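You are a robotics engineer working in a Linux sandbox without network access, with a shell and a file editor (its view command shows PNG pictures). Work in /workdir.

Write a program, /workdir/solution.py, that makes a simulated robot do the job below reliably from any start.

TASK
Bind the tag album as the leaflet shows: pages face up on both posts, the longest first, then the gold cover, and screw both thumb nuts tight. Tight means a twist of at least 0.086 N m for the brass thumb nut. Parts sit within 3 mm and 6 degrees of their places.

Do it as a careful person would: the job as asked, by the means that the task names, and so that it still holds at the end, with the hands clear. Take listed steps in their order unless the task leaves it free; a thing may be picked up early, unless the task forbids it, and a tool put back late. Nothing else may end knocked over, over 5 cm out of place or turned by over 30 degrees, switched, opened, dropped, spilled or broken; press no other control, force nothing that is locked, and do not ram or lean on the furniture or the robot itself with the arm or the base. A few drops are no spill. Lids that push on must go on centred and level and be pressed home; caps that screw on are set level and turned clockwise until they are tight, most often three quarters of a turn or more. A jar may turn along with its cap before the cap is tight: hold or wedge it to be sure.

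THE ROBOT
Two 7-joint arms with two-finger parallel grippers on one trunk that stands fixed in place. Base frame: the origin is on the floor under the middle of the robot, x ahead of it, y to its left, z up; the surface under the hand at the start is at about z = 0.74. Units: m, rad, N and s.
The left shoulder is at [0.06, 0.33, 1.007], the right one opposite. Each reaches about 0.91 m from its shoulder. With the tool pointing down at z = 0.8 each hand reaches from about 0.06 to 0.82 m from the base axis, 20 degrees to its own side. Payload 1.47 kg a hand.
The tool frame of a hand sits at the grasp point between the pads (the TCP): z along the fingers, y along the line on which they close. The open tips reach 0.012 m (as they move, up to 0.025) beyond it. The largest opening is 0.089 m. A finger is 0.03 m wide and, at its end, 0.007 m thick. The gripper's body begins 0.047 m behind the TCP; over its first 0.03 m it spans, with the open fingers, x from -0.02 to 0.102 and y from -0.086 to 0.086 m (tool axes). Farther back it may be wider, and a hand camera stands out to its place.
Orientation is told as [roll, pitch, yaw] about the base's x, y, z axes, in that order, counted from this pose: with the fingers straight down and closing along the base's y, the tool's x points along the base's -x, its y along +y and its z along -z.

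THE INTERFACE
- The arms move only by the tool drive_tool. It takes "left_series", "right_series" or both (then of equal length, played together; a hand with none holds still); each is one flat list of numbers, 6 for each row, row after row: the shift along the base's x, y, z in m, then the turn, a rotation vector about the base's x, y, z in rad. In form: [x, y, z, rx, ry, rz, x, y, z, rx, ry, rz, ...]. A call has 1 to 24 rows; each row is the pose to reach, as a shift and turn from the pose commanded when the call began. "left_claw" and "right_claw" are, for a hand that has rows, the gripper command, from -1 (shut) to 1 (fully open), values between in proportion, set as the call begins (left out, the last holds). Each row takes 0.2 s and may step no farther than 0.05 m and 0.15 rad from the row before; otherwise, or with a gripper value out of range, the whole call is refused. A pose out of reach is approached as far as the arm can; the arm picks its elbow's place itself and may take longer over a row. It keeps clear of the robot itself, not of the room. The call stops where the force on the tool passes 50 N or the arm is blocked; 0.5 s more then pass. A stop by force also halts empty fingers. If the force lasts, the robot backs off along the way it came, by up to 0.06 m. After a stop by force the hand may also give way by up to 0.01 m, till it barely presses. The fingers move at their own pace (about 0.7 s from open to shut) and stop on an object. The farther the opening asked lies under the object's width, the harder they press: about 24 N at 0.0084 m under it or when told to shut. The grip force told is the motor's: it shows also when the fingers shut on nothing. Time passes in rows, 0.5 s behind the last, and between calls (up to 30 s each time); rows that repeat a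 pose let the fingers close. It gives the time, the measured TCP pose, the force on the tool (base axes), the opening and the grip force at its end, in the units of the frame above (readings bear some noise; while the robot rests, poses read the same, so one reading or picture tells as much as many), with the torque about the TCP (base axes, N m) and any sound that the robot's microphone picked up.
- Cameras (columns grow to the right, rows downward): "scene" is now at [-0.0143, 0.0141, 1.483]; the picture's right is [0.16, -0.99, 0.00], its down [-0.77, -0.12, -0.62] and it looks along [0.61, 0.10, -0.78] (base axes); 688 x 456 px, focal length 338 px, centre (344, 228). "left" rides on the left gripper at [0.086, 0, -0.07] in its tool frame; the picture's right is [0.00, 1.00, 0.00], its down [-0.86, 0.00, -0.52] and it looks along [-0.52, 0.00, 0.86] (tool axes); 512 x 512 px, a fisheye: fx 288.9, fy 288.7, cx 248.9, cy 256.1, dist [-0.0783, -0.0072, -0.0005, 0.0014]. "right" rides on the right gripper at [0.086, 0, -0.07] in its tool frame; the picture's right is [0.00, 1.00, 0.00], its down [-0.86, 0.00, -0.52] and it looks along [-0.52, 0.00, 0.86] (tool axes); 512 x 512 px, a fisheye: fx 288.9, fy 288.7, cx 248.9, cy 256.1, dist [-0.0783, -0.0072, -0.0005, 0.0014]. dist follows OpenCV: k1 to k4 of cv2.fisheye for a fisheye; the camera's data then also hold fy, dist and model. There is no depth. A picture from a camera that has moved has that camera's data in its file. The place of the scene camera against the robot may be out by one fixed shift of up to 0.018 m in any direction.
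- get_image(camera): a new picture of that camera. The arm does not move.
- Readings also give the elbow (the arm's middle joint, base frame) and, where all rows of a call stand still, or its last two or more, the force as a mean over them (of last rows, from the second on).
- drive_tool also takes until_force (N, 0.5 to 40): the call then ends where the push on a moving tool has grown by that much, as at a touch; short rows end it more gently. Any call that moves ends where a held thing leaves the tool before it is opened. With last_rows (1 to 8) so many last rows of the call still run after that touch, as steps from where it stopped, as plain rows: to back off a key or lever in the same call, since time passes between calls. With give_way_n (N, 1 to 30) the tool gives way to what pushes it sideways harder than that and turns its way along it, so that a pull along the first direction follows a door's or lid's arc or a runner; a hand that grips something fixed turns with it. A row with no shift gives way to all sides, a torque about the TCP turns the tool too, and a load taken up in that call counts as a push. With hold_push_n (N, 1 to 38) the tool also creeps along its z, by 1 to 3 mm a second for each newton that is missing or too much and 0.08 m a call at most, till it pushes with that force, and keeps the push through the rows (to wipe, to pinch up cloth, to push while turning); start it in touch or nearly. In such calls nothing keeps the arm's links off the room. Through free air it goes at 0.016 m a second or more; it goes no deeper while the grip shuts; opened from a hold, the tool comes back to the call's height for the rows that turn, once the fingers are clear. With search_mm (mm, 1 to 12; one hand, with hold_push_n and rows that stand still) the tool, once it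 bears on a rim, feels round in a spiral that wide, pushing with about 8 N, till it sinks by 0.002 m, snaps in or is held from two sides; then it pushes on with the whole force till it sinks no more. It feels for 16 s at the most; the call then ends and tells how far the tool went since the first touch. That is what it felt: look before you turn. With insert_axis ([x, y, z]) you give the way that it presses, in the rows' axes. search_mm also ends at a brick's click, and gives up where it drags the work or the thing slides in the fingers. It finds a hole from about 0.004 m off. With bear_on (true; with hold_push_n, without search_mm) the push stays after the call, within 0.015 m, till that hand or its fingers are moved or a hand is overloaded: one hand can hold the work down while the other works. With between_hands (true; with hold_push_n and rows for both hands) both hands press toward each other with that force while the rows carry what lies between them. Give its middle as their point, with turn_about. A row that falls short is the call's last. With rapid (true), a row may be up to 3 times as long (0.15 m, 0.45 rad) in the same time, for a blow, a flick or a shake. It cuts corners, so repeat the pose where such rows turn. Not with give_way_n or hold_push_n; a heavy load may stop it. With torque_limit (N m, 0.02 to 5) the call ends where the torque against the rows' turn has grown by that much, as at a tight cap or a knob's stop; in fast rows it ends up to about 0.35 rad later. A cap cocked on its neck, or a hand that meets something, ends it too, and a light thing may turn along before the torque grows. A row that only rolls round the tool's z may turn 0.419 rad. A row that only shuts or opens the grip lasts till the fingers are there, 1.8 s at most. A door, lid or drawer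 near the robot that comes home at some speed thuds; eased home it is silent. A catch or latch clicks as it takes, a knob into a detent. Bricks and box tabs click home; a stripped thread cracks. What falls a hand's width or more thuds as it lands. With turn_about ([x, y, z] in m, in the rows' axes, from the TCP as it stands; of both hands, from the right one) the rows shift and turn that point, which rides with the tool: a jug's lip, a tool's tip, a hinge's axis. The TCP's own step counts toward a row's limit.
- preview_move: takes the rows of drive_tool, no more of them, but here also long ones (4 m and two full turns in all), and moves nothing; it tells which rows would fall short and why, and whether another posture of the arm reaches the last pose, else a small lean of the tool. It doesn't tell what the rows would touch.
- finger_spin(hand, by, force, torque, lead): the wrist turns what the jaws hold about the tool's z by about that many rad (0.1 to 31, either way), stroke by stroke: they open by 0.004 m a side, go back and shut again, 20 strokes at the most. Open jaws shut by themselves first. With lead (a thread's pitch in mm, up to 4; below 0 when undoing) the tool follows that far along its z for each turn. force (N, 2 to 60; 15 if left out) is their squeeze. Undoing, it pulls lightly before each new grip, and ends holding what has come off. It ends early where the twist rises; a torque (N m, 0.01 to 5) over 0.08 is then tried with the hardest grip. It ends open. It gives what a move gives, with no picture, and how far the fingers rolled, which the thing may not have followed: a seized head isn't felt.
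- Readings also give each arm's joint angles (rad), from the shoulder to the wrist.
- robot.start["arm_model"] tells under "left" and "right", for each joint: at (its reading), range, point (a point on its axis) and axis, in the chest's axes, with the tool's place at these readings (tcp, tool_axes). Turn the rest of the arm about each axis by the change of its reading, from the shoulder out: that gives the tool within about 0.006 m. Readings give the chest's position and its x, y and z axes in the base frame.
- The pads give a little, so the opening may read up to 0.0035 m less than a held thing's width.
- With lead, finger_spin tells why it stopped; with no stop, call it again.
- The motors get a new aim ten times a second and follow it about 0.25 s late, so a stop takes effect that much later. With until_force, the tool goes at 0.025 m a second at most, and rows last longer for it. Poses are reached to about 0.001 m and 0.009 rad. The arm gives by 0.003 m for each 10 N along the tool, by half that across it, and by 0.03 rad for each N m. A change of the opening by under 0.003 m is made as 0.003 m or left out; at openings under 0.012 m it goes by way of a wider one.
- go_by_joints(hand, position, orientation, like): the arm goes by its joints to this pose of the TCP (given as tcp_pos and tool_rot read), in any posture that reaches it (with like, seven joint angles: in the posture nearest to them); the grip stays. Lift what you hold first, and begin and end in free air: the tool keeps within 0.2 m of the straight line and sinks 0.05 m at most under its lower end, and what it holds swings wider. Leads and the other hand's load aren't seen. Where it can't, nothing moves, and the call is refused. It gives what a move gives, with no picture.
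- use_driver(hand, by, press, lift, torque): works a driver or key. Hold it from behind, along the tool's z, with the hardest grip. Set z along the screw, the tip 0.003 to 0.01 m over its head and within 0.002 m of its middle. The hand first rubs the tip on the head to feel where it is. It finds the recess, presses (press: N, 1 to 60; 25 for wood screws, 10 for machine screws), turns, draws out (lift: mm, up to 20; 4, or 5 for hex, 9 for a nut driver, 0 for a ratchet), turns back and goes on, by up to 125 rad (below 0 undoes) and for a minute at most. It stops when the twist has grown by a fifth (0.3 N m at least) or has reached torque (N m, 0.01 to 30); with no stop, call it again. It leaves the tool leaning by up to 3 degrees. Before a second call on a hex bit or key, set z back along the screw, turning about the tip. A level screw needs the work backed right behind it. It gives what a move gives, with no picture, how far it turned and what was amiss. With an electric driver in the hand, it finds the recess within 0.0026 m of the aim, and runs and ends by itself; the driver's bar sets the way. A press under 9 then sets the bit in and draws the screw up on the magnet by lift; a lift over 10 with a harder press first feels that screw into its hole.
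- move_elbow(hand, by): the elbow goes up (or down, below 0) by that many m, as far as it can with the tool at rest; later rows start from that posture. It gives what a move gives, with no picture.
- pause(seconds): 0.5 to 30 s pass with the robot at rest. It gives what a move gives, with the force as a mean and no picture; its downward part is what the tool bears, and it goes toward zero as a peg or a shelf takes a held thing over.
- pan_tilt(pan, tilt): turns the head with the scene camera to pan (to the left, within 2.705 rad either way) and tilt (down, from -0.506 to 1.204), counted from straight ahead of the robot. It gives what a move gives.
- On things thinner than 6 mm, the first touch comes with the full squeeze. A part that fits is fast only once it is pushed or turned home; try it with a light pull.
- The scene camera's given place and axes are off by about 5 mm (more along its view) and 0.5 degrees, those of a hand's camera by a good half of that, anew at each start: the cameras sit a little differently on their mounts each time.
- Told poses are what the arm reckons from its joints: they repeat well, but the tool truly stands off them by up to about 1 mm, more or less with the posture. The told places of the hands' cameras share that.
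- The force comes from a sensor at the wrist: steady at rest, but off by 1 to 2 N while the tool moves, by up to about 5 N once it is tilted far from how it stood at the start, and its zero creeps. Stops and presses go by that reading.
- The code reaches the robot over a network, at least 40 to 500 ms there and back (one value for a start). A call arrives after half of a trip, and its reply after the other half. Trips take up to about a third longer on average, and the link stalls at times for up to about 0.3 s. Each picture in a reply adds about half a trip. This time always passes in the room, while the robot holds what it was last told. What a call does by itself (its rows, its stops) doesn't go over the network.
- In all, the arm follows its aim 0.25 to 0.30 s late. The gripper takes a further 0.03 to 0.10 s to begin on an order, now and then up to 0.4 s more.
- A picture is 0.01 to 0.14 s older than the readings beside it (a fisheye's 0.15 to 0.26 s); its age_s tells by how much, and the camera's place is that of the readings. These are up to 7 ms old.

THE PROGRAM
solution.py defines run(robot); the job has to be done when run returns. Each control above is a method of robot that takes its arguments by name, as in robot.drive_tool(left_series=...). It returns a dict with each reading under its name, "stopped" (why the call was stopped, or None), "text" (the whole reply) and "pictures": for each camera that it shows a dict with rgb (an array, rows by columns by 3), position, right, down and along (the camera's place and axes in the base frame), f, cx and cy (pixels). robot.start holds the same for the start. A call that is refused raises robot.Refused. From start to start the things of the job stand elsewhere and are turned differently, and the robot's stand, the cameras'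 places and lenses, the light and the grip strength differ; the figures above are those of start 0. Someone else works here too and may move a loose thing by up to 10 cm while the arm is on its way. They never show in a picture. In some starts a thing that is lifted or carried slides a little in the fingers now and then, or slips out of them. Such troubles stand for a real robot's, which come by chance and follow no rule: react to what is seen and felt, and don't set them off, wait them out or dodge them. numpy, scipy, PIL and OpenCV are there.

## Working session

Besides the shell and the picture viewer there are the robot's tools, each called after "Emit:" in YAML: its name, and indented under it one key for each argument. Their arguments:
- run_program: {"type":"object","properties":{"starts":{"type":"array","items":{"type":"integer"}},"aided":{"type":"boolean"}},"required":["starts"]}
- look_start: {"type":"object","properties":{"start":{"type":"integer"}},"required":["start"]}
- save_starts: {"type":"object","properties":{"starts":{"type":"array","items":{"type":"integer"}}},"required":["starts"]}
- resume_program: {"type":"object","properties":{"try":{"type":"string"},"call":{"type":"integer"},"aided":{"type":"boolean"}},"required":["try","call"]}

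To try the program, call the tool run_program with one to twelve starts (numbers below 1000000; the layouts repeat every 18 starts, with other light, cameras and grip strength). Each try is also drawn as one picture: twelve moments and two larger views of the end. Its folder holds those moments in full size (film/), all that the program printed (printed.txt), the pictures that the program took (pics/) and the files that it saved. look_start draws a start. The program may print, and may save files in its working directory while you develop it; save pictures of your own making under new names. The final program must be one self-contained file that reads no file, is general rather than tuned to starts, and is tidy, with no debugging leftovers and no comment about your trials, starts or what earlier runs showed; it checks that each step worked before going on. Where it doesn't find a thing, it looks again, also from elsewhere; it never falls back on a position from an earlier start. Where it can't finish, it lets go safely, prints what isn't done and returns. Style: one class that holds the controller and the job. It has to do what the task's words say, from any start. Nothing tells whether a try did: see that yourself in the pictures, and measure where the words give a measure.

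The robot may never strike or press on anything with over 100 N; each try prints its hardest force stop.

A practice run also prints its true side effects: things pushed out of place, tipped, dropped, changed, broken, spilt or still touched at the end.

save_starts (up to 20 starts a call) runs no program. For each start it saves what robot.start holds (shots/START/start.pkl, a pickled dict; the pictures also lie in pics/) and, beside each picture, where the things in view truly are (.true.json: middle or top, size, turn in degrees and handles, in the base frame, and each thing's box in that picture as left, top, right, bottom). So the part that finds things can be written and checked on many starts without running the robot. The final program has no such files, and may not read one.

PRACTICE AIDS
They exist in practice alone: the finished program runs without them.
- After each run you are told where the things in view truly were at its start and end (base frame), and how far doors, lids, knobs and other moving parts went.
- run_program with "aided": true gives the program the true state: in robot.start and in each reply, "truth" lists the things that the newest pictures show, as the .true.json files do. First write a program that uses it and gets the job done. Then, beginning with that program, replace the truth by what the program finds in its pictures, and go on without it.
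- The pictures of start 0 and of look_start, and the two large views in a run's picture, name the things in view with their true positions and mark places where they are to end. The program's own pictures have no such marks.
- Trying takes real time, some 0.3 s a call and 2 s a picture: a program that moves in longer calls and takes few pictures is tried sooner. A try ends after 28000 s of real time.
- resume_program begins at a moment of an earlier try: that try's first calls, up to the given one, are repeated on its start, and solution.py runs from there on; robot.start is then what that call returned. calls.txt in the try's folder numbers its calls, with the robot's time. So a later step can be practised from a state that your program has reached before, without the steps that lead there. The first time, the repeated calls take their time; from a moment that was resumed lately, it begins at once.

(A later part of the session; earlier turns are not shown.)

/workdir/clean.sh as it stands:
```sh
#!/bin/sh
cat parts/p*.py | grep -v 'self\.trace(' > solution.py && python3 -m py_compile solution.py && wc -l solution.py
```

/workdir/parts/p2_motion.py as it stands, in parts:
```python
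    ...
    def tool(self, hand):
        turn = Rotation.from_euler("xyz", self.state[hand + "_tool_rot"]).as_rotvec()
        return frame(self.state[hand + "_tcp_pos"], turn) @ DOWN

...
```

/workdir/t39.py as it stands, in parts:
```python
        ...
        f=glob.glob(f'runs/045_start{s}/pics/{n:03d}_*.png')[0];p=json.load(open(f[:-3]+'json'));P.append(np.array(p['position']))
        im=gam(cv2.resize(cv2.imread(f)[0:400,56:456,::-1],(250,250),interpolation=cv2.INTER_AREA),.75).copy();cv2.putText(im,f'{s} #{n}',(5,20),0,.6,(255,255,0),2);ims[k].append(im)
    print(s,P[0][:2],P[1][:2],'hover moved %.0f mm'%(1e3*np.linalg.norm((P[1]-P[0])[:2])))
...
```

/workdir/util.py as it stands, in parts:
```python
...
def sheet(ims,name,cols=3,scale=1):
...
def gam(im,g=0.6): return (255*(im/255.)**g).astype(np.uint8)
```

View /workdir/my/o.png

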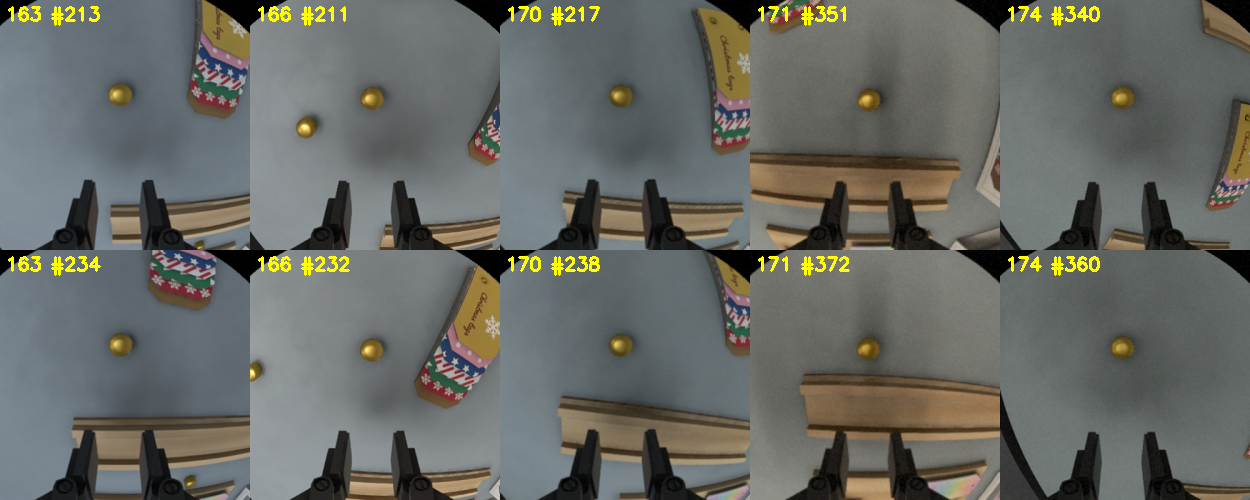

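```bash
cd /workdir && ./clean.sh && cp solution.py final_v2.py && md5sum solution.py && diff final_v1.py solution.py; awk 'length>120' solution.py | wc -l; grep -c "trace\|pickle\|open(" solution.py
```

```text
1038 solution.py
d82b83616e4bc19686a3c29a2708ba44  solution.py
54a55,56
> # The right hand steadies the album leaning away from the left one.
> HOLD_LEAN, PINCH_AT = 0.6, 0.103
591a594
> 
885c888,890
<         self.lower("left", raised(tip, -0.005) @ grip, 0.0006)
---
>         # The first touch may only be the rim of the nut's hole on the post's taper.
>         for depth in (0.005, 0.007):
>             self.lower("left", raised(tip, -depth) @ grip, 0.0006)
900c905
<         tool = point @ self.on_corner(opening, 0.6)
---
>         tool = point @ self.on_corner(opening, HOLD_LEAN)
913a919,932
>     def square_up(self):
>         """Pinches the long leaves by their sides with the right hand; tells whether they came to lie flush."""
>         tool = self.album("right", -0.0012) @ frame((PINCH_AT, 0, 0)) @ self.on_corner(WIDTH, HOLD_LEAN)
>         clear = raised(self.aim["right"], 0.012)
>         self.move("right", clear)
>         self.set_fingers("right", WIDTH + 0.028)
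>         self.lower("right", tool, 0.003)
>         for opening in WIDTH + CLOSING_STEPS[:3]:
>             self.set_fingers("right", opening)
>         flush = self.state["right_width"] < WIDTH + 0.002 and self.tool("right")[2, 3] < tool[2, 3] + 0.003
>         self.set_fingers("right", WIDTH + 0.014)
>         self.move("right", clear, step=0.015)
>         return flush
> 
933a953,962
>     def stroke(self, nut, press):
>         """Turns the nut through one stroke and takes it anew; tells whether it resisted."""
>         self.keep_pressing(press)
>         turn = self.swing(nut.axis @ frame(turn=(0, 0, nut.angle)), nut.grip, STROKE_END - nut.angle, NUT_LEAD,
>                           torque_limit=NUT_TORQUE)
>         nut.angle, nut.turned = nut.angle + turn, nut.turned - turn
>         resists = "torque" in (self.state["stopped"] or "")
>         self.regrip(nut)
>         return resists
> 
937,942c966
<             self.keep_pressing(press)
<             turn = self.swing(nut.axis @ frame(turn=(0, 0, nut.angle)), nut.grip, STROKE_END - nut.angle, NUT_LEAD,
<                               torque_limit=NUT_TORQUE)
<             nut.angle, nut.turned = nut.angle + turn, nut.turned - turn
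<             resists = "torque" in (self.state["stopped"] or "")
<             self.regrip(nut)
---
>             resists = self.stroke(nut, press)
962a987,992
>         if side > 0:
>             # The leaves can swing on the posts until the first nut clamps them.
>             self.stroke(nut, press)
>             if not (self.square_up() or self.square_up()):
>                 print("Not done: the leaves were not felt to lie flush.")
>             press = self.hold_album()
0
0
```

Emit:
run_program:
  starts: [175,176,177,178,179,180,181,182,183,184,185,186]

```text
start 175: the program ran to its end; ended at 841 s after 499 calls; force stops 0; side effects: none; picture: runs/054_start175/film.png
truly, at the start (base frame, m): album back middle [0.523, -0.066, 0.751], turned -81.0 degrees; red album page middle [0.502, -0.234, 0.757], turned -85.0 degrees; green album page middle [0.623, 0.138, 0.757], turned -76.0 degrees; white album page middle [0.456, 0.095, 0.757], turned -76.0 degrees; blue album page middle [0.673, -0.218, 0.757], turned -85.0 degrees; pink album page middle [0.539, 0.116, 0.757], turned -76.0 degrees; gold album cover middle [0.588, -0.226, 0.757], turned -85.0 degrees; brass thumb nut middle [0.601, -0.124, 0.747], turned 23.0 degrees; brass thumb nut middle [0.653, -0.103, 0.747], turned 150.0 degrees; white joy topper middle [0.505, -0.39, 0.765], turned -90.0 degrees; page rest middle [0.588, -0.226, 0.748], turned -85.0 degrees; page rest middle [0.539, 0.116, 0.748], turned -76.0 degrees; rainbow trimmings board middle [0.59, -0.39, 0.751], turned -90.0 degrees; silver jewel middle [0.58, -0.43, 0.765], turned -90.0 degrees; thick rainbow tag middle [0.655, -0.357, 0.763], turned -90.0 degrees; berry sprig middle [0.635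, -0.429, 0.765], turned -90.0 degrees
truly, at the end (base frame, m): album back middle [0.517, -0.063, 0.751], turned -77.0 degrees; red album page middle [0.515, -0.059, 0.744], turned -78.0 degrees; green album page middle [0.514, -0.052, 0.746], turned -77.0 degrees; white album page middle [0.513, -0.047, 0.749], turned -77.0 degrees; blue album page middle [0.511, -0.041, 0.751], turned -77.0 degrees; pink album page middle [0.51, -0.037, 0.753], turned -78.0 degrees; gold album cover middle [0.509, -0.032, 0.756], turned -78.0 degrees; brass thumb nut middle [0.52, 0.002, 0.764], turned -120.0 degrees; brass thumb nut middle [0.486, -0.005, 0.764], turned -44.0 degrees; white joy topper middle [0.505, -0.39, 0.765], turned -90.0 degrees; silver jewel middle [0.58, -0.43, 0.765], turned -90.0 degrees; rainbow trimmings board middle [0.59, -0.39, 0.751], turned -90.0 degrees; berry sprig middle [0.635, -0.429, 0.765], turned -90.0 degrees; thick rainbow tag middle [0.655, -0.357, 0.763], turned -90.0 degrees; fir sprig middle [0.69, -0.428, 0.765], turned -90.0 degrees; page rest middle [0.588, -0.226, 0.748], turned -85.0 degrees
A thumb nut is tight, at 0.12 N m.
A thumb nut is tight, at 0.14 N m.

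start 176: the program ran to its end; ended at 831 s after 472 calls; force stops 0; side effects: none; picture: runs/054_start176/film.png
truly, at the start (base frame, m): album back middle [0.581, -0.043, 0.751], turned -88.0 degrees; red album page middle [0.477, -0.232, 0.757], turned -85.0 degrees; green album page middle [0.669, 0.158, 0.757], turned -91.0 degrees; white album page middle [0.497, 0.16, 0.757], turned -91.0 degrees; blue album page middle [0.648, -0.215, 0.757], turned -85.0 degrees; pink album page middle [0.583, 0.159, 0.757], turned -91.0 degrees; gold album cover middle [0.563, -0.224, 0.757], turned -85.0 degrees; brass thumb nut middle [0.67, -0.015, 0.747], turned 151.0 degrees; brass thumb nut middle [0.484, -0.047, 0.747], turned -152.0 degrees; page rest middle [0.583, 0.159, 0.748], turned -91.0 degrees; page rest middle [0.563, -0.224, 0.748], turned -85.0 degrees; white joy topper middle [0.505, -0.39, 0.765], turned -90.0 degrees; rainbow trimmings board middle [0.59, -0.39, 0.751], turned -90.0 degrees; silver jewel middle [0.58, -0.43, 0.765], turned -90.0 degrees; thick rainbow tag middle [0.655, -0.357, 0.763], turned -90.0 degrees; berry sprig middle [0.635, -0.429, 0.765], turned -90.0 degrees
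truly, at the end (base frame, m): album back middle [0.58, -0.041, 0.751], turned -87.0 degrees; red album page middle [0.58, -0.035, 0.744], turned -87.0 degrees; green album page middle [0.579, -0.029, 0.746], turned -87.0 degrees; white album page middle [0.579, -0.024, 0.749], turned -87.0 degrees; blue album page middle [0.579, -0.019, 0.751], turned -87.0 degrees; pink album page middle [0.579, -0.013, 0.753], turned -87.0 degrees; gold album cover middle [0.579, -0.007, 0.756], turned -87.0 degrees; brass thumb nut middle [0.56, 0.021, 0.764], turned 8.0 degrees; brass thumb nut middle [0.594, 0.023, 0.764], turned 68.0 degrees; white joy topper middle [0.505, -0.39, 0.765], turned -90.0 degrees; silver jewel middle [0.58, -0.43, 0.765], turned -90.0 degrees; rainbow trimmings board middle [0.59, -0.39, 0.751], turned -90.0 degrees; berry sprig middle [0.635, -0.429, 0.765], turned -90.0 degrees; thick rainbow tag middle [0.655, -0.357, 0.763], turned -90.0 degrees; page rest middle [0.563, -0.223, 0.748], turned -85.0 degrees; fir sprig middle [0.69, -0.428, 0.765], turned -90.0 degrees
A thumb nut is tight, at 0.15 N m.
A thumb nut is tight, at 0.17 N m.

start 177: the program ran to its end; ended at 891 s after 470 calls; force stops 0; side effects: none; picture: runs/054_start177/film.png
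truly, at the start (base frame, m): album back middle [0.535, -0.054, 0.751], turned -105.0 degrees; red album page middle [0.454, -0.267, 0.757], turned -87.0 degrees; green album page middle [0.636, 0.105, 0.757], turned -92.0 degrees; white album page middle [0.465, 0.111, 0.757], turned -92.0 degrees; blue album page middle [0.626, -0.257, 0.757], turned -87.0 degrees; pink album page middle [0.551, 0.108, 0.757], turned -92.0 degrees; gold album cover middle [0.54, -0.262, 0.757], turned -87.0 degrees; brass thumb nut middle [0.636, 0.007, 0.747], turned -127.0 degrees; brass thumb nut middle [0.62, -0.062, 0.747], turned -88.0 degrees; page rest middle [0.54, -0.262, 0.748], turned -87.0 degrees; white joy topper middle [0.505, -0.44, 0.765], turned -90.0 degrees; page rest middle [0.551, 0.108, 0.748], turned -92.0 degrees; rainbow trimmings board middle [0.59, -0.44, 0.751], turned -90.0 degrees; thick rainbow tag middle [0.655, -0.407, 0.763], turned -90.0 degrees; silver jewel middle [0.58, -0.48, 0.765], turned -90.0 degrees; berry sprig middle [0.635, -0.479, 0.765], turned -90.0 degrees
truly, at the end (base frame, m): album back middle [0.532, -0.052, 0.751], turned -106.0 degrees; red album page middle [0.533, -0.046, 0.744], turned -107.0 degrees; green album page middle [0.535, -0.04, 0.746], turned -107.0 degrees; white album page middle [0.537, -0.036, 0.749], turned -107.0 degrees; blue album page middle [0.539, -0.03, 0.751], turned -107.0 degrees; pink album page middle [0.54, -0.025, 0.753], turned -107.0 degrees; gold album cover middle [0.542, -0.02, 0.756], turned -107.0 degrees; brass thumb nut middle [0.534, 0.013, 0.764], turned 0.0 degrees; brass thumb nut middle [0.566, 0.004, 0.764], turned 105.0 degrees; white joy topper middle [0.505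, -0.44, 0.765], turned -90.0 degrees; silver jewel middle [0.58, -0.48, 0.765], turned -90.0 degrees; rainbow trimmings board middle [0.59, -0.44, 0.751], turned -90.0 degrees; berry sprig middle [0.635, -0.479, 0.765], turned -90.0 degrees; page rest middle [0.54, -0.262, 0.748], turned -87.0 degrees; thick rainbow tag middle [0.655, -0.407, 0.763], turned -90.0 degrees; fir sprig middle [0.69, -0.478, 0.765], turned -90.0 degrees
A thumb nut is tight, at 0.17 N m.
A thumb nut is tight, at 0.17 N m.

start 178: the program ran to its end; ended at 878 s after 488 calls; force stops 0; side effects: none; picture: runs/054_start178/film.png
truly, at the start (base frame, m): album back middle [0.562, -0.054, 0.751], turned -91.0 degrees; red album page middle [0.467, -0.208, 0.757], turned -91.0 degrees; green album page middle [0.68, 0.151, 0.757], turned -82.0 degrees; white album page middle [0.51, 0.126, 0.757], turned -82.0 degrees; blue album page middle [0.639, -0.211, 0.757], turned -91.0 degrees; pink album page middle [0.595, 0.138, 0.757], turned -82.0 degrees; gold album cover middle [0.553, -0.21, 0.757], turned -91.0 degrees; brass thumb nut middle [0.684, -0.08, 0.747], turned -26.0 degrees; brass thumb nut middle [0.46, -0.093, 0.747], turned 145.0 degrees; page rest middle [0.553, -0.21, 0.748], turned -91.0 degrees; white joy topper middle [0.505, -0.39, 0.765], turned -90.0 degrees; rainbow trimmings board middle [0.59, -0.39, 0.751], turned -90.0 degrees; silver jewel middle [0.58, -0.43, 0.765], turned -90.0 degrees; thick rainbow tag middle [0.655, -0.357, 0.763], turned -90.0 degrees; page rest middle [0.595, 0.138, 0.748], turned -82.0 degrees; berry sprig middle [0.635, -0.429, 0.765], turned -90.0 degrees
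truly, at the end (base frame, m): album back middle [0.556, -0.053, 0.751], turned -88.0 degrees; red album page middle [0.555, -0.047, 0.744], turned -88.0 degrees; green album page middle [0.555, -0.041, 0.746], turned -88.0 degrees; white album page middle [0.555, -0.036, 0.749], turned -88.0 degrees; blue album page middle [0.554, -0.03, 0.751], turned -88.0 degrees; pink album page middle [0.553, -0.025, 0.753], turned -89.0 degrees; gold album cover middle [0.552, -0.02, 0.756], turned -91.0 degrees; brass thumb nut middle [0.537, 0.01, 0.764], turned 168.0 degrees; brass thumb nut middle [0.571, 0.011, 0.764], turned -30.0 degrees; white joy topper middle [0.505, -0.39, 0.765], turned -90.0 degrees; silver jewel middle [0.58, -0.43, 0.765], turned -90.0 degrees; rainbow trimmings board middle [0.59, -0.39, 0.751], turned -90.0 degrees; berry sprig middle [0.635, -0.429, 0.765], turned -90.0 degrees; thick rainbow tag middle [0.655, -0.357, 0.763], turned -90.0 degrees; fir sprig middle [0.69, -0.428, 0.765], turned -90.0 degrees; page rest middle [0.553, -0.21, 0.748], turned -91.0 degrees
A thumb nut is tight, at 0.14 N m.
A thumb nut is tight, at 0.16 N m.

start 179: the program ran to its end; ended at 913 s after 563 calls; force stops 0; side effects: none; picture: runs/054_start179/film.png
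truly, at the start (base frame, m): album back middle [0.649, -0.084, 0.751], turned -87.0 degrees; red album page middle [0.6, -0.26, 0.757], turned -99.0 degrees; green album page middle [0.676, 0.089, 0.757], turned -101.0 degrees; white album page middle [0.507, 0.121, 0.757], turned -101.0 degrees; blue album page middle [0.769, -0.286, 0.757], turned -99.0 degrees; pink album page middle [0.591, 0.105, 0.757], turned -101.0 degrees; gold album cover middle [0.684, -0.273, 0.757], turned -99.0 degrees; brass thumb nut middle [0.527, -0.092, 0.747], turned 100.0 degrees; brass thumb nut middle [0.673, -0.351, 0.747], turned 7.0 degrees; page rest middle [0.591, 0.105, 0.748], turned -101.0 degrees; white joy topper middle [0.605, -0.44, 0.765], turned -90.0 degrees; silver jewel middle [0.68, -0.48, 0.765], turned -90.0 degrees; page rest middle [0.684, -0.273, 0.748], turned -99.0 degrees; rainbow trimmings board middle [0.69, -0.44, 0.751], turned -90.0 degrees; thick rainbow tag middle [0.755, -0.407, 0.763], turned -90.0 degrees; berry sprig middle [0.735, -0.48, 0.765], turned -90.0 degrees
truly, at the end (base frame, m): album back middle [0.647, -0.082, 0.751], turned -85.0 degrees; red album page middle [0.646, -0.076, 0.744], turned -85.0 degrees; green album page middle [0.646, -0.07, 0.746], turned -85.0 degrees; white album page middle [0.645, -0.065, 0.749], turned -85.0 degrees; blue album page middle [0.645, -0.059, 0.751], turned -85.0 degrees; pink album page middle [0.644, -0.054, 0.753], turned -86.0 degrees; gold album cover middle [0.644, -0.048, 0.756], turned -85.0 degrees; brass thumb nut middle [0.659, -0.018, 0.764], turned -39.0 degrees; brass thumb nut middle [0.625, -0.02, 0.764], turned -138.0 degrees; white joy topper middle [0.605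, -0.44, 0.765], turned -90.0 degrees; silver jewel middle [0.68, -0.48, 0.765], turned -90.0 degrees; rainbow trimmings board middle [0.69, -0.44, 0.751], turned -90.0 degrees; berry sprig middle [0.735, -0.48, 0.765], turned -90.0 degrees; page rest middle [0.684, -0.273, 0.748], turned -99.0 degrees; page rest middle [0.592, 0.105, 0.748], turned -101.0 degrees; thick rainbow tag middle [0.755, -0.407, 0.763], turned -90.0 degrees
Setback: the green page is not where it was expected.
Setback: the white page is not where it was expected.
Setback: the white page is not where it was expected.
A thumb nut is tight, at 0.14 N m.
A thumb nut is tight, at 0.16 N m.

start 180: the program ran to its end; ended at 833 s after 479 calls; force stops 0; side effects: none; picture: runs/054_start180/film.png
truly, at the start (base frame, m): album back middle [0.605, 0.097, 0.751], turned -59.0 degrees; red album page middle [0.541, -0.121, 0.757], turned -98.0 degrees; green album page middle [0.719, 0.261, 0.757], turned -88.0 degrees; white album page middle [0.547, 0.254, 0.757], turned -88.0 degrees; blue album page middle [0.712, -0.144, 0.757], turned -98.0 degrees; pink album page middle [0.633, 0.258, 0.757], turned -88.0 degrees; gold album cover middle [0.627, -0.133, 0.757], turned -98.0 degrees; brass thumb nut middle [0.39, 0.074, 0.747], turned 51.0 degrees; brass thumb nut middle [0.642, -0.026, 0.747], turned 168.0 degrees; white joy topper middle [0.555, -0.29, 0.765], turned -90.0 degrees; silver jewel middle [0.63, -0.33, 0.765], turned -90.0 degrees; rainbow trimmings board middle [0.64, -0.29, 0.751], turned -90.0 degrees; page rest middle [0.627, -0.133, 0.748], turned -98.0 degrees; thick rainbow tag middle [0.705, -0.257, 0.763], turned -90.0 degrees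; berry sprig middle [0.685, -0.329, 0.765], turned -90.0 degrees; fir sprig middle [0.74, -0.328, 0.765], turned -90.0 degrees
truly, at the end (base frame, m): album back middle [0.605, 0.097, 0.751], turned -60.0 degrees; red album page middle [0.602, 0.101, 0.744], turned -60.0 degrees; green album page middle [0.6, 0.106, 0.746], turned -60.0 degrees; white album page middle [0.597, 0.111, 0.749], turned -60.0 degrees; blue album page middle [0.594, 0.115, 0.751], turned -60.0 degrees; pink album page middle [0.591, 0.12, 0.753], turned -60.0 degrees; gold album cover middle [0.588, 0.125, 0.756], turned -60.0 degrees; brass thumb nut middle [0.558, 0.142, 0.764], turned -73.0 degrees; brass thumb nut middle [0.587, 0.159, 0.764], turned 32.0 degrees; white joy topper middle [0.555, -0.29, 0.765], turned -90.0 degrees; silver jewel middle [0.63, -0.33, 0.765], turned -90.0 degrees; page rest middle [0.633, 0.258, 0.748], turned -88.0 degrees; rainbow trimmings board middle [0.64, -0.29, 0.751], turned -90.0 degrees; berry sprig middle [0.685, -0.329, 0.765], turned -90.0 degrees; burgundy trimmings board middle [0.64, -0.66, 0.751], turned -90.0 degrees; sample card middle [0.735, -0.475, 0.745], turned -90.0 degrees
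A thumb nut is tight, at 0.16 N m.
A thumb nut is tight, at 0.16 N m.

start 181: the program ran to its end; ended at 780 s after 491 calls; force stops 0; side effects: none; picture: runs/054_start181/film.png
truly, at the start (base frame, m): album back middle [0.57, 0.098, 0.751], turned -95.0 degrees; red album page middle [0.507, -0.119, 0.757], turned -90.0 degrees; green album page middle [0.66, 0.279, 0.757], turned -90.0 degrees; white album page middle [0.488, 0.28, 0.757], turned -90.0 degrees; blue album page middle [0.679, -0.118, 0.757], turned -90.0 degrees; pink album page middle [0.574, 0.279, 0.757], turned -90.0 degrees; gold album cover middle [0.593, -0.119, 0.757], turned -90.0 degrees; brass thumb nut middle [0.479, 0.038, 0.747], turned -18.0 degrees; brass thumb nut middle [0.616, -0.195, 0.747], turned 153.0 degrees; page rest middle [0.574, 0.279, 0.748], turned -90.0 degrees; white joy topper middle [0.505, -0.29, 0.765], turned -90.0 degrees; page rest middle [0.593, -0.119, 0.748], turned -90.0 degrees; silver jewel middle [0.58, -0.33, 0.765], turned -90.0 degrees; rainbow trimmings board middle [0.59, -0.29, 0.751], turned -90.0 degrees; thick rainbow tag middle [0.655, -0.257, 0.763], turned -90.0 degrees; berry sprig middle [0.635, -0.329, 0.765], turned -90.0 degrees
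truly, at the end (base frame, m): album back middle [0.563, 0.097, 0.751], turned -92.0 degrees; red album page middle [0.564, 0.103, 0.744], turned -92.0 degrees; green album page middle [0.564, 0.109, 0.746], turned -92.0 degrees; white album page middle [0.564, 0.114, 0.749], turned -92.0 degrees; blue album page middle [0.563, 0.119, 0.751], turned -94.0 degrees; pink album page middle [0.563, 0.125, 0.753], turned -94.0 degrees; gold album cover middle [0.563, 0.13, 0.756], turned -94.0 degrees; brass thumb nut middle [0.582, 0.16, 0.764], turned -168.0 degrees; brass thumb nut middle [0.548, 0.161, 0.764], turned 10.0 degrees; white joy topper middle [0.505, -0.29, 0.765], turned -90.0 degrees; silver jewel middle [0.58, -0.33, 0.765], turned -90.0 degrees; page rest middle [0.574, 0.279, 0.748], turned -90.0 degrees; rainbow trimmings board middle [0.59, -0.29, 0.751], turned -90.0 degrees; berry sprig middle [0.635, -0.329, 0.765], turned -90.0 degrees; burgundy trimmings board middle [0.59, -0.66, 0.751], turned -90.0 degrees; sample card middle [0.685, -0.475, 0.745], turned -90.0 degrees
A thumb nut is tight, at 0.16 N m.
A thumb nut is tight, at 0.17 N m.

start 182: the program ran to its end; ended at 961 s after 486 calls; force stops 0; side effects: none; picture: runs/054_start182/film.png
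truly, at the start (base frame, m): album back middle [0.593, 0.024, 0.751], turned -114.0 degrees; red album page middle [0.481, -0.176, 0.757], turned -91.0 degrees; green album page middle [0.622, 0.199, 0.757], turned -87.0 degrees; white album page middle [0.45, 0.189, 0.757], turned -87.0 degrees; blue album page middle [0.653, -0.179, 0.757], turned -91.0 degrees; pink album page middle [0.536, 0.194, 0.757], turned -87.0 degrees; gold album cover middle [0.567, -0.177, 0.757], turned -91.0 degrees; brass thumb nut middle [0.375, 0.003, 0.747], turned 29.0 degrees; brass thumb nut middle [0.706, -0.008, 0.747], turned -177.0 degrees; page rest middle [0.536, 0.194, 0.748], turned -87.0 degrees; page rest middle [0.567, -0.177, 0.748], turned -91.0 degrees; white joy topper middle [0.505, -0.34, 0.765], turned -90.0 degrees; rainbow trimmings board middle [0.59, -0.34, 0.751], turned -90.0 degrees; silver jewel middle [0.58, -0.38, 0.765], turned -90.0 degrees; thick rainbow tag middle [0.655, -0.307, 0.763], turned -90.0 degrees; berry sprig middle [0.635, -0.38, 0.765], turned -90.0 degrees
truly, at the end (base frame, m): album back middle [0.585, 0.021, 0.751], turned -111.0 degrees; red album page middle [0.586, 0.027, 0.744], turned -112.0 degrees; green album page middle [0.589, 0.032, 0.746], turned -112.0 degrees; white album page middle [0.59, 0.037, 0.749], turned -112.0 degrees; blue album page middle [0.591, 0.043, 0.751], turned -112.0 degrees; pink album page middle [0.594, 0.047, 0.753], turned -112.0 degrees; gold album cover middle [0.595, 0.052, 0.756], turned -111.0 degrees; brass thumb nut middle [0.591, 0.086, 0.764], turned -148.0 degrees; brass thumb nut middle [0.623, 0.074, 0.764], turned -1.0 degrees; white joy topper middle [0.505, -0.34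, 0.765], turned -90.0 degrees; silver jewel middle [0.58, -0.38, 0.765], turned -90.0 degrees; rainbow trimmings board middle [0.59, -0.34, 0.751], turned -90.0 degrees; berry sprig middle [0.635, -0.38, 0.765], turned -90.0 degrees; page rest middle [0.536, 0.194, 0.748], turned -87.0 degrees; thick rainbow tag middle [0.655, -0.307, 0.763], turned -90.0 degrees; fir sprig middle [0.69, -0.379, 0.765], turned -90.0 degrees
A thumb nut is tight, at 0.11 N m.
A thumb nut is tight, at 0.18 N m.

start 183: the program ran to its end; ended at 788 s after 513 calls; force stops 1, the hardest at 50 N; side effects: none; picture: runs/054_start183/film.png
truly, at the start (base frame, m): album back middle [0.585, 0.019, 0.751], turned -102.0 degrees; red album page middle [0.55, -0.173, 0.757], turned -95.0 degrees; green album page middle [0.651, 0.189, 0.757], turned -82.0 degrees; white album page middle [0.481, 0.166, 0.757], turned -82.0 degrees; blue album page middle [0.721, -0.187, 0.757], turned -95.0 degrees; pink album page middle [0.566, 0.177, 0.757], turned -82.0 degrees; gold album cover middle [0.636, -0.18, 0.757], turned -95.0 degrees; brass thumb nut middle [0.667, 0.06, 0.747], turned 154.0 degrees; brass thumb nut middle [0.513, 0.029, 0.747], turned -119.0 degrees; page rest middle [0.566, 0.177, 0.748], turned -82.0 degrees; white joy topper middle [0.555, -0.34, 0.765], turned -90.0 degrees; page rest middle [0.636, -0.18, 0.748], turned -95.0 degrees; rainbow trimmings board middle [0.64, -0.34, 0.751], turned -90.0 degrees; silver jewel middle [0.63, -0.38, 0.765], turned -90.0 degrees; thick rainbow tag middle [0.705, -0.307, 0.763], turned -90.0 degrees; berry sprig middle [0.685, -0.379, 0.765], turned -90.0 degrees
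truly, at the end (base frame, m): album back middle [0.589, 0.025, 0.751], turned -95.0 degrees; red album page middle [0.59, 0.031, 0.744], turned -95.0 degrees; green album page middle [0.59, 0.037, 0.746], turned -95.0 degrees; white album page middle [0.59, 0.042, 0.749], turned -94.0 degrees; blue album page middle [0.591, 0.048, 0.751], turned -95.0 degrees; pink album page middle [0.592, 0.053, 0.753], turned -94.0 degrees; gold album cover middle [0.591, 0.058, 0.756], turned -95.0 degrees; brass thumb nut middle [0.577, 0.089, 0.764], turned -124.0 degrees; brass thumb nut middle [0.611, 0.086, 0.764], turned 86.0 degrees; white joy topper middle [0.555, -0.34, 0.765], turned -90.0 degrees; silver jewel middle [0.63, -0.38, 0.765], turned -90.0 degrees; rainbow trimmings board middle [0.64, -0.34, 0.751], turned -90.0 degrees; page rest middle [0.566, 0.177, 0.748], turned -82.0 degrees; berry sprig middle [0.685, -0.379, 0.765], turned -90.0 degrees; thick rainbow tag middle [0.705, -0.307, 0.763], turned -90.0 degrees; fir sprig middle [0.74, -0.378, 0.765], turned -90.0 degrees
A thumb nut is tight, at 0.18 N m.
A thumb nut is tight, at 0.18 N m.

start 184: the program ran to its end; ended at 768 s after 499 calls; force stops 0; side effects: none; picture: runs/054_start184/film.png
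truly, at the start (base frame, m): album back middle [0.634, 0.028, 0.751], turned -112.0 degrees; red album page middle [0.536, -0.18, 0.757], turned -96.0 degrees; green album page middle [0.682, 0.216, 0.757], turned -74.0 degrees; white album page middle [0.517, 0.168, 0.757], turned -74.0 degrees; blue album page middle [0.707, -0.196, 0.757], turned -96.0 degrees; pink album page middle [0.6, 0.192, 0.757], turned -74.0 degrees; gold album cover middle [0.621, -0.188, 0.757], turned -96.0 degrees; brass thumb nut middle [0.482, 0.021, 0.747], turned -97.0 degrees; brass thumb nut middle [0.424, -0.003, 0.747], turned -126.0 degrees; white joy topper middle [0.555, -0.34, 0.765], turned -90.0 degrees; silver jewel middle [0.63, -0.38, 0.765], turned -90.0 degrees; rainbow trimmings board middle [0.64, -0.34, 0.751], turned -90.0 degrees; thick rainbow tag middle [0.705, -0.307, 0.763], turned -90.0 degrees; page rest middle [0.621, -0.188, 0.748], turned -96.0 degrees; berry sprig middle [0.685, -0.379, 0.765], turned -90.0 degrees; fir sprig middle [0.74, -0.378, 0.765], turned -90.0 degrees
truly, at the end (base frame, m): album back middle [0.63, 0.027, 0.751], turned -111.0 degrees; red album page middle [0.633, 0.033, 0.744], turned -112.0 degrees; green album page middle [0.635, 0.038, 0.746], turned -111.0 degrees; white album page middle [0.637, 0.043, 0.749], turned -111.0 degrees; blue album page middle [0.64, 0.047, 0.751], turned -110.0 degrees; pink album page middle [0.642, 0.052, 0.753], turned -110.0 degrees; gold album cover middle [0.644, 0.057, 0.756], turned -109.0 degrees; brass thumb nut middle [0.669, 0.08, 0.764], turned 99.0 degrees; brass thumb nut middle [0.637, 0.092, 0.764], turned 68.0 degrees; white joy topper middle [0.555, -0.34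, 0.765], turned -90.0 degrees; silver jewel middle [0.63, -0.38, 0.765], turned -90.0 degrees; rainbow trimmings board middle [0.64, -0.34, 0.751], turned -90.0 degrees; page rest middle [0.6, 0.192, 0.748], turned -74.0 degrees; berry sprig middle [0.685, -0.379, 0.765], turned -90.0 degrees; thick rainbow tag middle [0.705, -0.307, 0.763], turned -90.0 degrees; fir sprig middle [0.74, -0.378, 0.765], turned -90.0 degrees
A thumb nut is tight, at 0.11 N m.
A thumb nut is tight, at 0.12 N m.

start 185: the program ran to its end; ended at 815 s after 492 calls; force stops 0; side effects: none; picture: runs/054_start185/film.png
truly, at the start (base frame, m): album back middle [0.61, 0.007, 0.751], turned -82.0 degrees; red album page middle [0.446, -0.172, 0.757], turned -91.0 degrees; green album page middle [0.704, 0.182, 0.757], turned -92.0 degrees; white album page middle [0.532, 0.188, 0.757], turned -92.0 degrees; blue album page middle [0.618, -0.176, 0.757], turned -91.0 degrees; pink album page middle [0.618, 0.185, 0.757], turned -92.0 degrees; gold album cover middle [0.532, -0.174, 0.757], turned -91.0 degrees; brass thumb nut middle [0.771, 0.042, 0.747], turned -113.0 degrees; brass thumb nut middle [0.505, 0.031, 0.747], turned -162.0 degrees; page rest middle [0.532, -0.174, 0.748], turned -91.0 degrees; white joy topper middle [0.555, -0.34, 0.765], turned -90.0 degrees; rainbow trimmings board middle [0.64, -0.34, 0.751], turned -90.0 degrees; silver jewel middle [0.63, -0.38, 0.765], turned -90.0 degrees; thick rainbow tag middle [0.705, -0.307, 0.763], turned -90.0 degrees; page rest middle [0.618, 0.185, 0.748], turned -92.0 degrees; berry sprig middle [0.685, -0.379, 0.765], turned -90.0 degrees
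truly, at the end (base frame, m): album back middle [0.608, 0.008, 0.751], turned -83.0 degrees; red album page middle [0.607, 0.014, 0.744], turned -83.0 degrees; green album page middle [0.607, 0.019, 0.746], turned -83.0 degrees; white album page middle [0.605, 0.025, 0.749], turned -83.0 degrees; blue album page middle [0.605, 0.03, 0.751], turned -83.0 degrees; pink album page middle [0.605, 0.036, 0.753], turned -83.0 degrees; gold album cover middle [0.603, 0.041, 0.756], turned -83.0 degrees; brass thumb nut middle [0.617, 0.072, 0.764], turned 107.0 degrees; brass thumb nut middle [0.583, 0.068, 0.764], turned -70.0 degrees; white joy topper middle [0.555, -0.34, 0.765], turned -90.0 degrees; silver jewel middle [0.63, -0.38, 0.765], turned -90.0 degrees; rainbow trimmings board middle [0.64, -0.34, 0.751], turned -90.0 degrees; berry sprig middle [0.685, -0.379, 0.765], turned -90.0 degrees; page rest middle [0.618, 0.185, 0.748], turned -92.0 degrees; page rest middle [0.532, -0.174, 0.748], turned -91.0 degrees; thick rainbow tag middle [0.705, -0.307, 0.763], turned -90.0 degrees
A thumb nut is tight, at 0.17 N m.
A thumb nut is tight, at 0.19 N m.

start 186: the program ran to its end; ended at 909 s after 523 calls; force stops 0; side effects: none; picture: runs/054_start186/film.png
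truly, at the start (base frame, m): album back middle [0.621, -0.135, 0.751], turned -93.0 degrees; red album page middle [0.558, -0.318, 0.757], turned -93.0 degrees; green album page middle [0.716, 0.001, 0.757], turned -97.0 degrees; white album page middle [0.545, 0.021, 0.757], turned -97.0 degrees; blue album page middle [0.73, -0.328, 0.757], turned -93.0 degrees; pink album page middle [0.631, 0.011, 0.757], turned -97.0 degrees; gold album cover middle [0.644, -0.323, 0.757], turned -93.0 degrees; brass thumb nut middle [0.709, -0.131, 0.747], turned -128.0 degrees; brass thumb nut middle [0.51, -0.206, 0.747], turned -148.0 degrees; page rest middle [0.631, 0.011, 0.748], turned -97.0 degrees; white joy topper middle [0.555, -0.49, 0.765], turned -90.0 degrees; page rest middle [0.644, -0.323, 0.748], turned -93.0 degrees; rainbow trimmings board middle [0.64, -0.49, 0.751], turned -90.0 degrees; silver jewel middle [0.63, -0.53, 0.765], turned -90.0 degrees; album leaflet middle [0.899, -0.146, 0.873], turned -86.0 degrees; thick rainbow tag middle [0.705, -0.457, 0.763], turned -90.0 degrees
truly, at the end (base frame, m): album back middle [0.619, -0.136, 0.751], turned -94.0 degrees; red album page middle [0.619, -0.13, 0.744], turned -94.0 degrees; green album page middle [0.619, -0.124, 0.746], turned -94.0 degrees; white album page middle [0.62, -0.119, 0.749], turned -94.0 degrees; blue album page middle [0.621, -0.113, 0.751], turned -95.0 degrees; pink album page middle [0.621, -0.108, 0.753], turned -95.0 degrees; gold album cover middle [0.622, -0.102, 0.756], turned -95.0 degrees; brass thumb nut middle [0.641, -0.074, 0.764], turned 84.0 degrees; brass thumb nut middle [0.607, -0.072, 0.764], turned 7.0 degrees; white joy topper middle [0.555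, -0.49, 0.765], turned -90.0 degrees; silver jewel middle [0.63, -0.53, 0.765], turned -90.0 degrees; rainbow trimmings board middle [0.64, -0.49, 0.751], turned -90.0 degrees; page rest middle [0.644, -0.323, 0.748], turned -93.0 degrees; berry sprig middle [0.685, -0.529, 0.765], turned -90.0 degrees; thick rainbow tag middle [0.705, -0.457, 0.763], turned -90.0 degrees; fir sprig middle [0.74, -0.528, 0.765], turned -90.0 degrees
Setback: the left arm was stopped: stopped in row 6 (left hand): the held thing left the tool; the commanded pose is now the measured one.
A thumb nut is tight, at 0.16 N m.
A thumb nut is tight, at 0.13 N m.
```

```bash
cd /workdir
cat > t40.py <<'E'
import numpy as np
D={175:"517,-63,-77 515,-59,-78 514,-52,-77 513,-47,-77 511,-41,-77 510,-37,-78 509,-32,-78 520,2 486,-5",
176:"580,-41,-87 580,-35,-87 579,-29,-87 579,-24,-87 579,-19,-87 579,-13,-87 579,-7,-87 560,21 594,23",
177:"532,-52,-106 533,-46,-107 535,-40,-107 537,-36,-107 539,-30,-107 540,-25,-107 542,-20,-107 534,13 566,4",
178:"556,-53,-88 555,-47,-88 555,-41,-88 555,-36,-88 554,-30,-88 553,-25,-89 552,-20,-91 537,10 571,11",
179:"647,-82,-85 646,-76,-85 646,-70,-85 645,-65,-85 645,-59,-85 644,-54,-86 644,-48,-85 659,-18 625,-20",
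180:"605,97,-60 602,101,-60 600,106,-60 597,111,-60 594,115,-60 591,120,-60 588,125,-60 558,142 587,159",
181:"563,97,-92 564,103,-92 564,109,-92 564,114,-92 563,119,-94 563,125,-94 563,130,-94 582,160 548,161",
182:"585,21,-111 586,27,-112 589,32,-112 590,37,-112 591,43,-112 594,47,-112 595,52,-111 591,86 623,74",
183:"589,25,-95 590,31,-95 590,37,-95 590,42,-94 591,48,-95 592,53,-94 591,58,-95 577,89 611,86",
184:"630,27,-111 633,33,-112 635,38,-111 637,43,-111 640,47,-110 642,52,-110 644,57,-109 669,80 637,92",
185:"608,8,-83 607,14,-83 607,19,-83 605,25,-83 605,30,-83 605,36,-83 603,41,-83 617,72 583,68",
186:"619,-136,-94 619,-130,-94 619,-124,-94 620,-119,-94 621,-113,-95 621,-108,-95 622,-102,-95 641,-74 607,-72"}
for s,t in D.items():
    v=[np.array(x.split(','),float) for x in t.split()];b=v[0];a=np.radians(b[2]);u=np.array([np.cos(a),np.sin(a)]);w=np.array([-u[1],u[0]])
    p=[np.linalg.norm(v[k][:2]-b[:2]+5.5*k*u) for k in range(1,7)]
    n=[min(np.linalg.norm(x-b[:2]+63*u-17*g*w) for g in(-1,1)) for x in v[7:]]
    print(s,'pages max %.1f mm %d deg; nuts max %.1f mm'%(max(p),max(abs(x[2]-b[2]) for x in v[1:7]),max(n)))
E
python3 t40.py; for s in 179 183 186; do echo "== $s"; ls runs/054_start$s/pics | grep png | sed 's/.png//; s/_left/L/; s/_right/R/' | tail -n +19 | tr '\n' ' '; echo; done; grep -v "drive_tool$\|pause$\|get_image$\|go_by_joints$" runs/054_start183/calls.txt | head
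```

```text
175 pages max 1.6 mm 1 deg; nuts max 0.6 mm
176 pages max 1.3 mm 0 deg; nuts max 0.4 mm
177 pages max 1.4 mm 1 deg; nuts max 1.0 mm
178 pages max 2.8 mm 3 deg; nuts max 0.7 mm
179 pages max 1.1 mm 1 deg; nuts max 0.8 mm
180 pages max 1.1 mm 0 deg; nuts max 1.6 mm
181 pages max 1.2 mm 2 deg; nuts max 0.7 mm
182 pages max 2.4 mm 1 deg; nuts max 0.7 mm
183 pages max 1.1 mm 1 deg; nuts max 0.6 mm
184 pages max 2.3 mm 2 deg; nuts max 0.6 mm
185 pages max 1.2 mm 0 deg; nuts max 0.6 mm
186 pages max 1.3 mm 1 deg; nuts max 0.7 mm
== 179
067R 076R 081R 085R 090L 099L 109R 113L 117L 120L 129L 134L 138L 141L 150L 159R 164L 167L 171L 179L 188R 193L 196L 199L 208L 212L 216L 221R 229R 234R 238R 242L 251L 255L 259L 264R 272R 276R 281R 284R 288L 291L 295L 300L 303L 426R 431L 434L 438R 450L 455L 458L 
== 183
066R 075R 080R 085R 090L 099L 104L 108L 111L 120L 125L 129L 134R 143R 148R 152R 157L 165L 170L 174L 179R 187R 192R 196R 199R 204L 207L 210L 216L 219L 344R 349L 352L 355L 360L 364L 
== 186
069R 078R 083R 088R 093L 102L 107L 111L 115L 124L 128L 133L 137R 146R 151R 155R 160L 169L 173L 177L 182R 191R 195R 199R 202R 207L 210L 214L 219L 227R 231L 234L 239R 251L 256L 260L 383R 387L 390L 395R 406L 411L 415L 
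```

View /workdir/runs/054_start183/film.png

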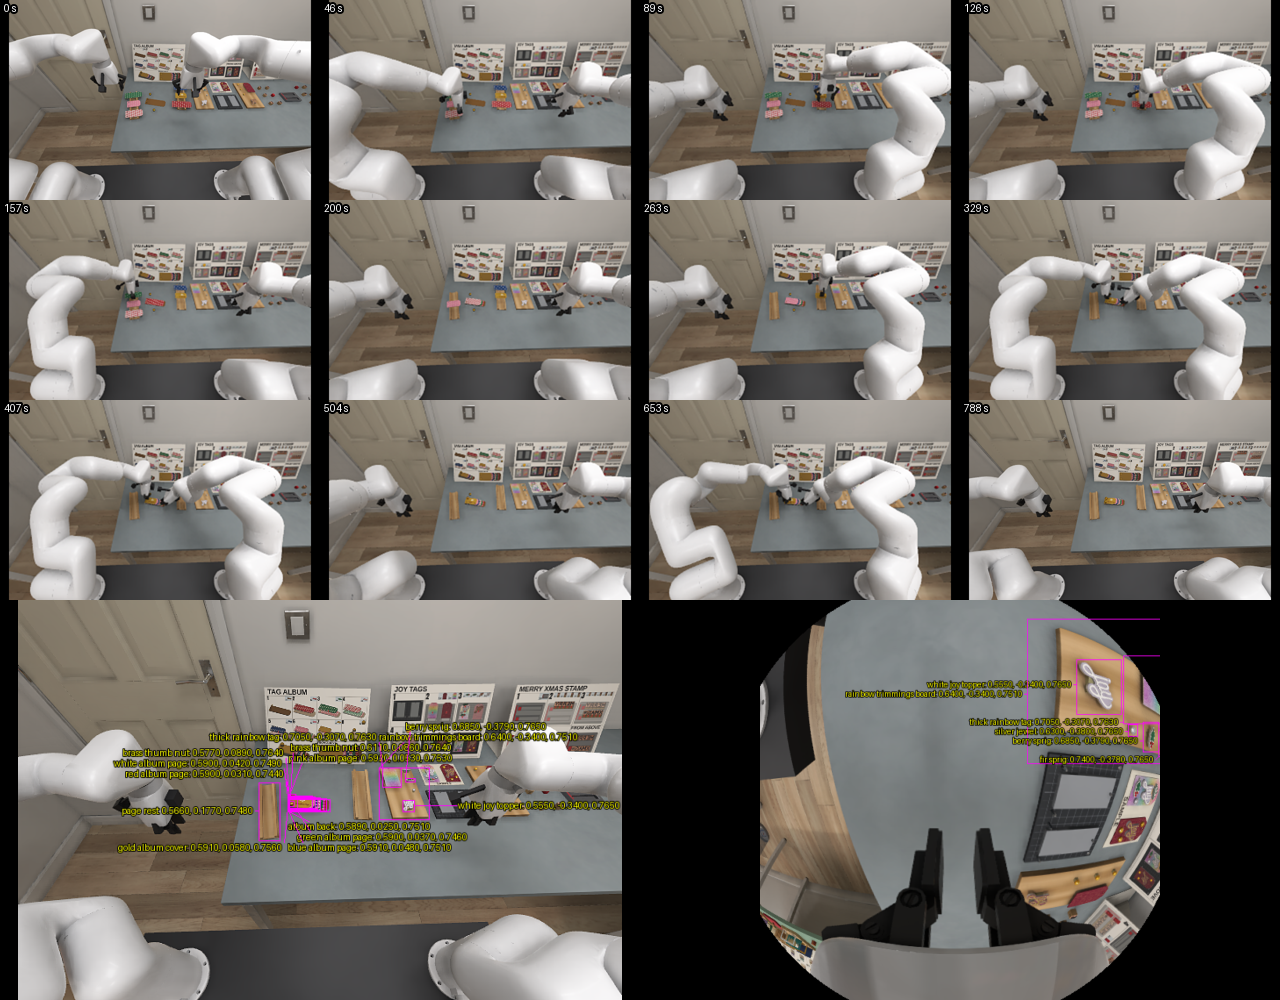

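```bash
cd /workdir && md5sum solution.py final_v2.py; cat > t41.py <<'E'
import glob,cv2
from util import *
ims=[]
for s,n in((179,99),(179,150),(179,179),(179,208),(186,219),(186,231),(186,234),(186,239)):
    f=glob.glob(f'runs/054_start{s}/pics/{n:03d}_*.png')[0]
    im=gam(cv2.resize(cv2.imread(f)[0:440,36:476,::-1],(320,320),interpolation=cv2.INTER_AREA),.75).copy();cv2.putText(im,f'{s} #{n}',(5,20),0,.6,(255,255,0),2);ims.append(im)
sheet(ims,'o',4)
E
python3 t41.py; python3 - <<'E'
C=[l.split() for l in open('/workdir/runs/054_start183/calls.txt')]
g=[i for i,c in enumerate(C) if c[3]=='get_image']
for a,b in zip(g,g[1:]+[len(C)]):
    if b-a>60: print(' '.join('%s:%.1f'%(C[i][0],float(C[i][1])-float(C[i-1][1])) for i in range(a+1,a+32)),'\n')
E
```

```text
d82b83616e4bc19686a3c29a2708ba44  solution.py
d82b83616e4bc19686a3c29a2708ba44  final_v2.py
191:2.4 192:3.5 193:1.6 194:4.2 195:2.9 196:1.0 197:1.0 198:1.0 199:1.0 200:1.0 201:1.1 202:1.0 203:1.0 204:1.4 205:1.4 206:1.5 207:2.2 208:1.2 209:2.2 210:1.2 211:0.9 212:1.6 213:2.4 214:1.2 215:1.2 216:1.0 217:1.7 218:1.2 219:1.2 220:2.8 221:1.0 

326:2.1 327:3.0 328:1.5 329:4.4 330:2.9 331:1.1 332:1.0 333:1.0 334:1.0 335:1.1 336:1.0 337:1.4 338:1.4 339:1.4 340:1.2 341:1.2 342:1.4 343:1.2 344:1.0 345:1.0 346:1.0 347:1.1 348:1.0 349:1.0 350:1.6 351:1.2 352:1.6 353:1.3 354:1.0 355:1.0 356:1.6 
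```

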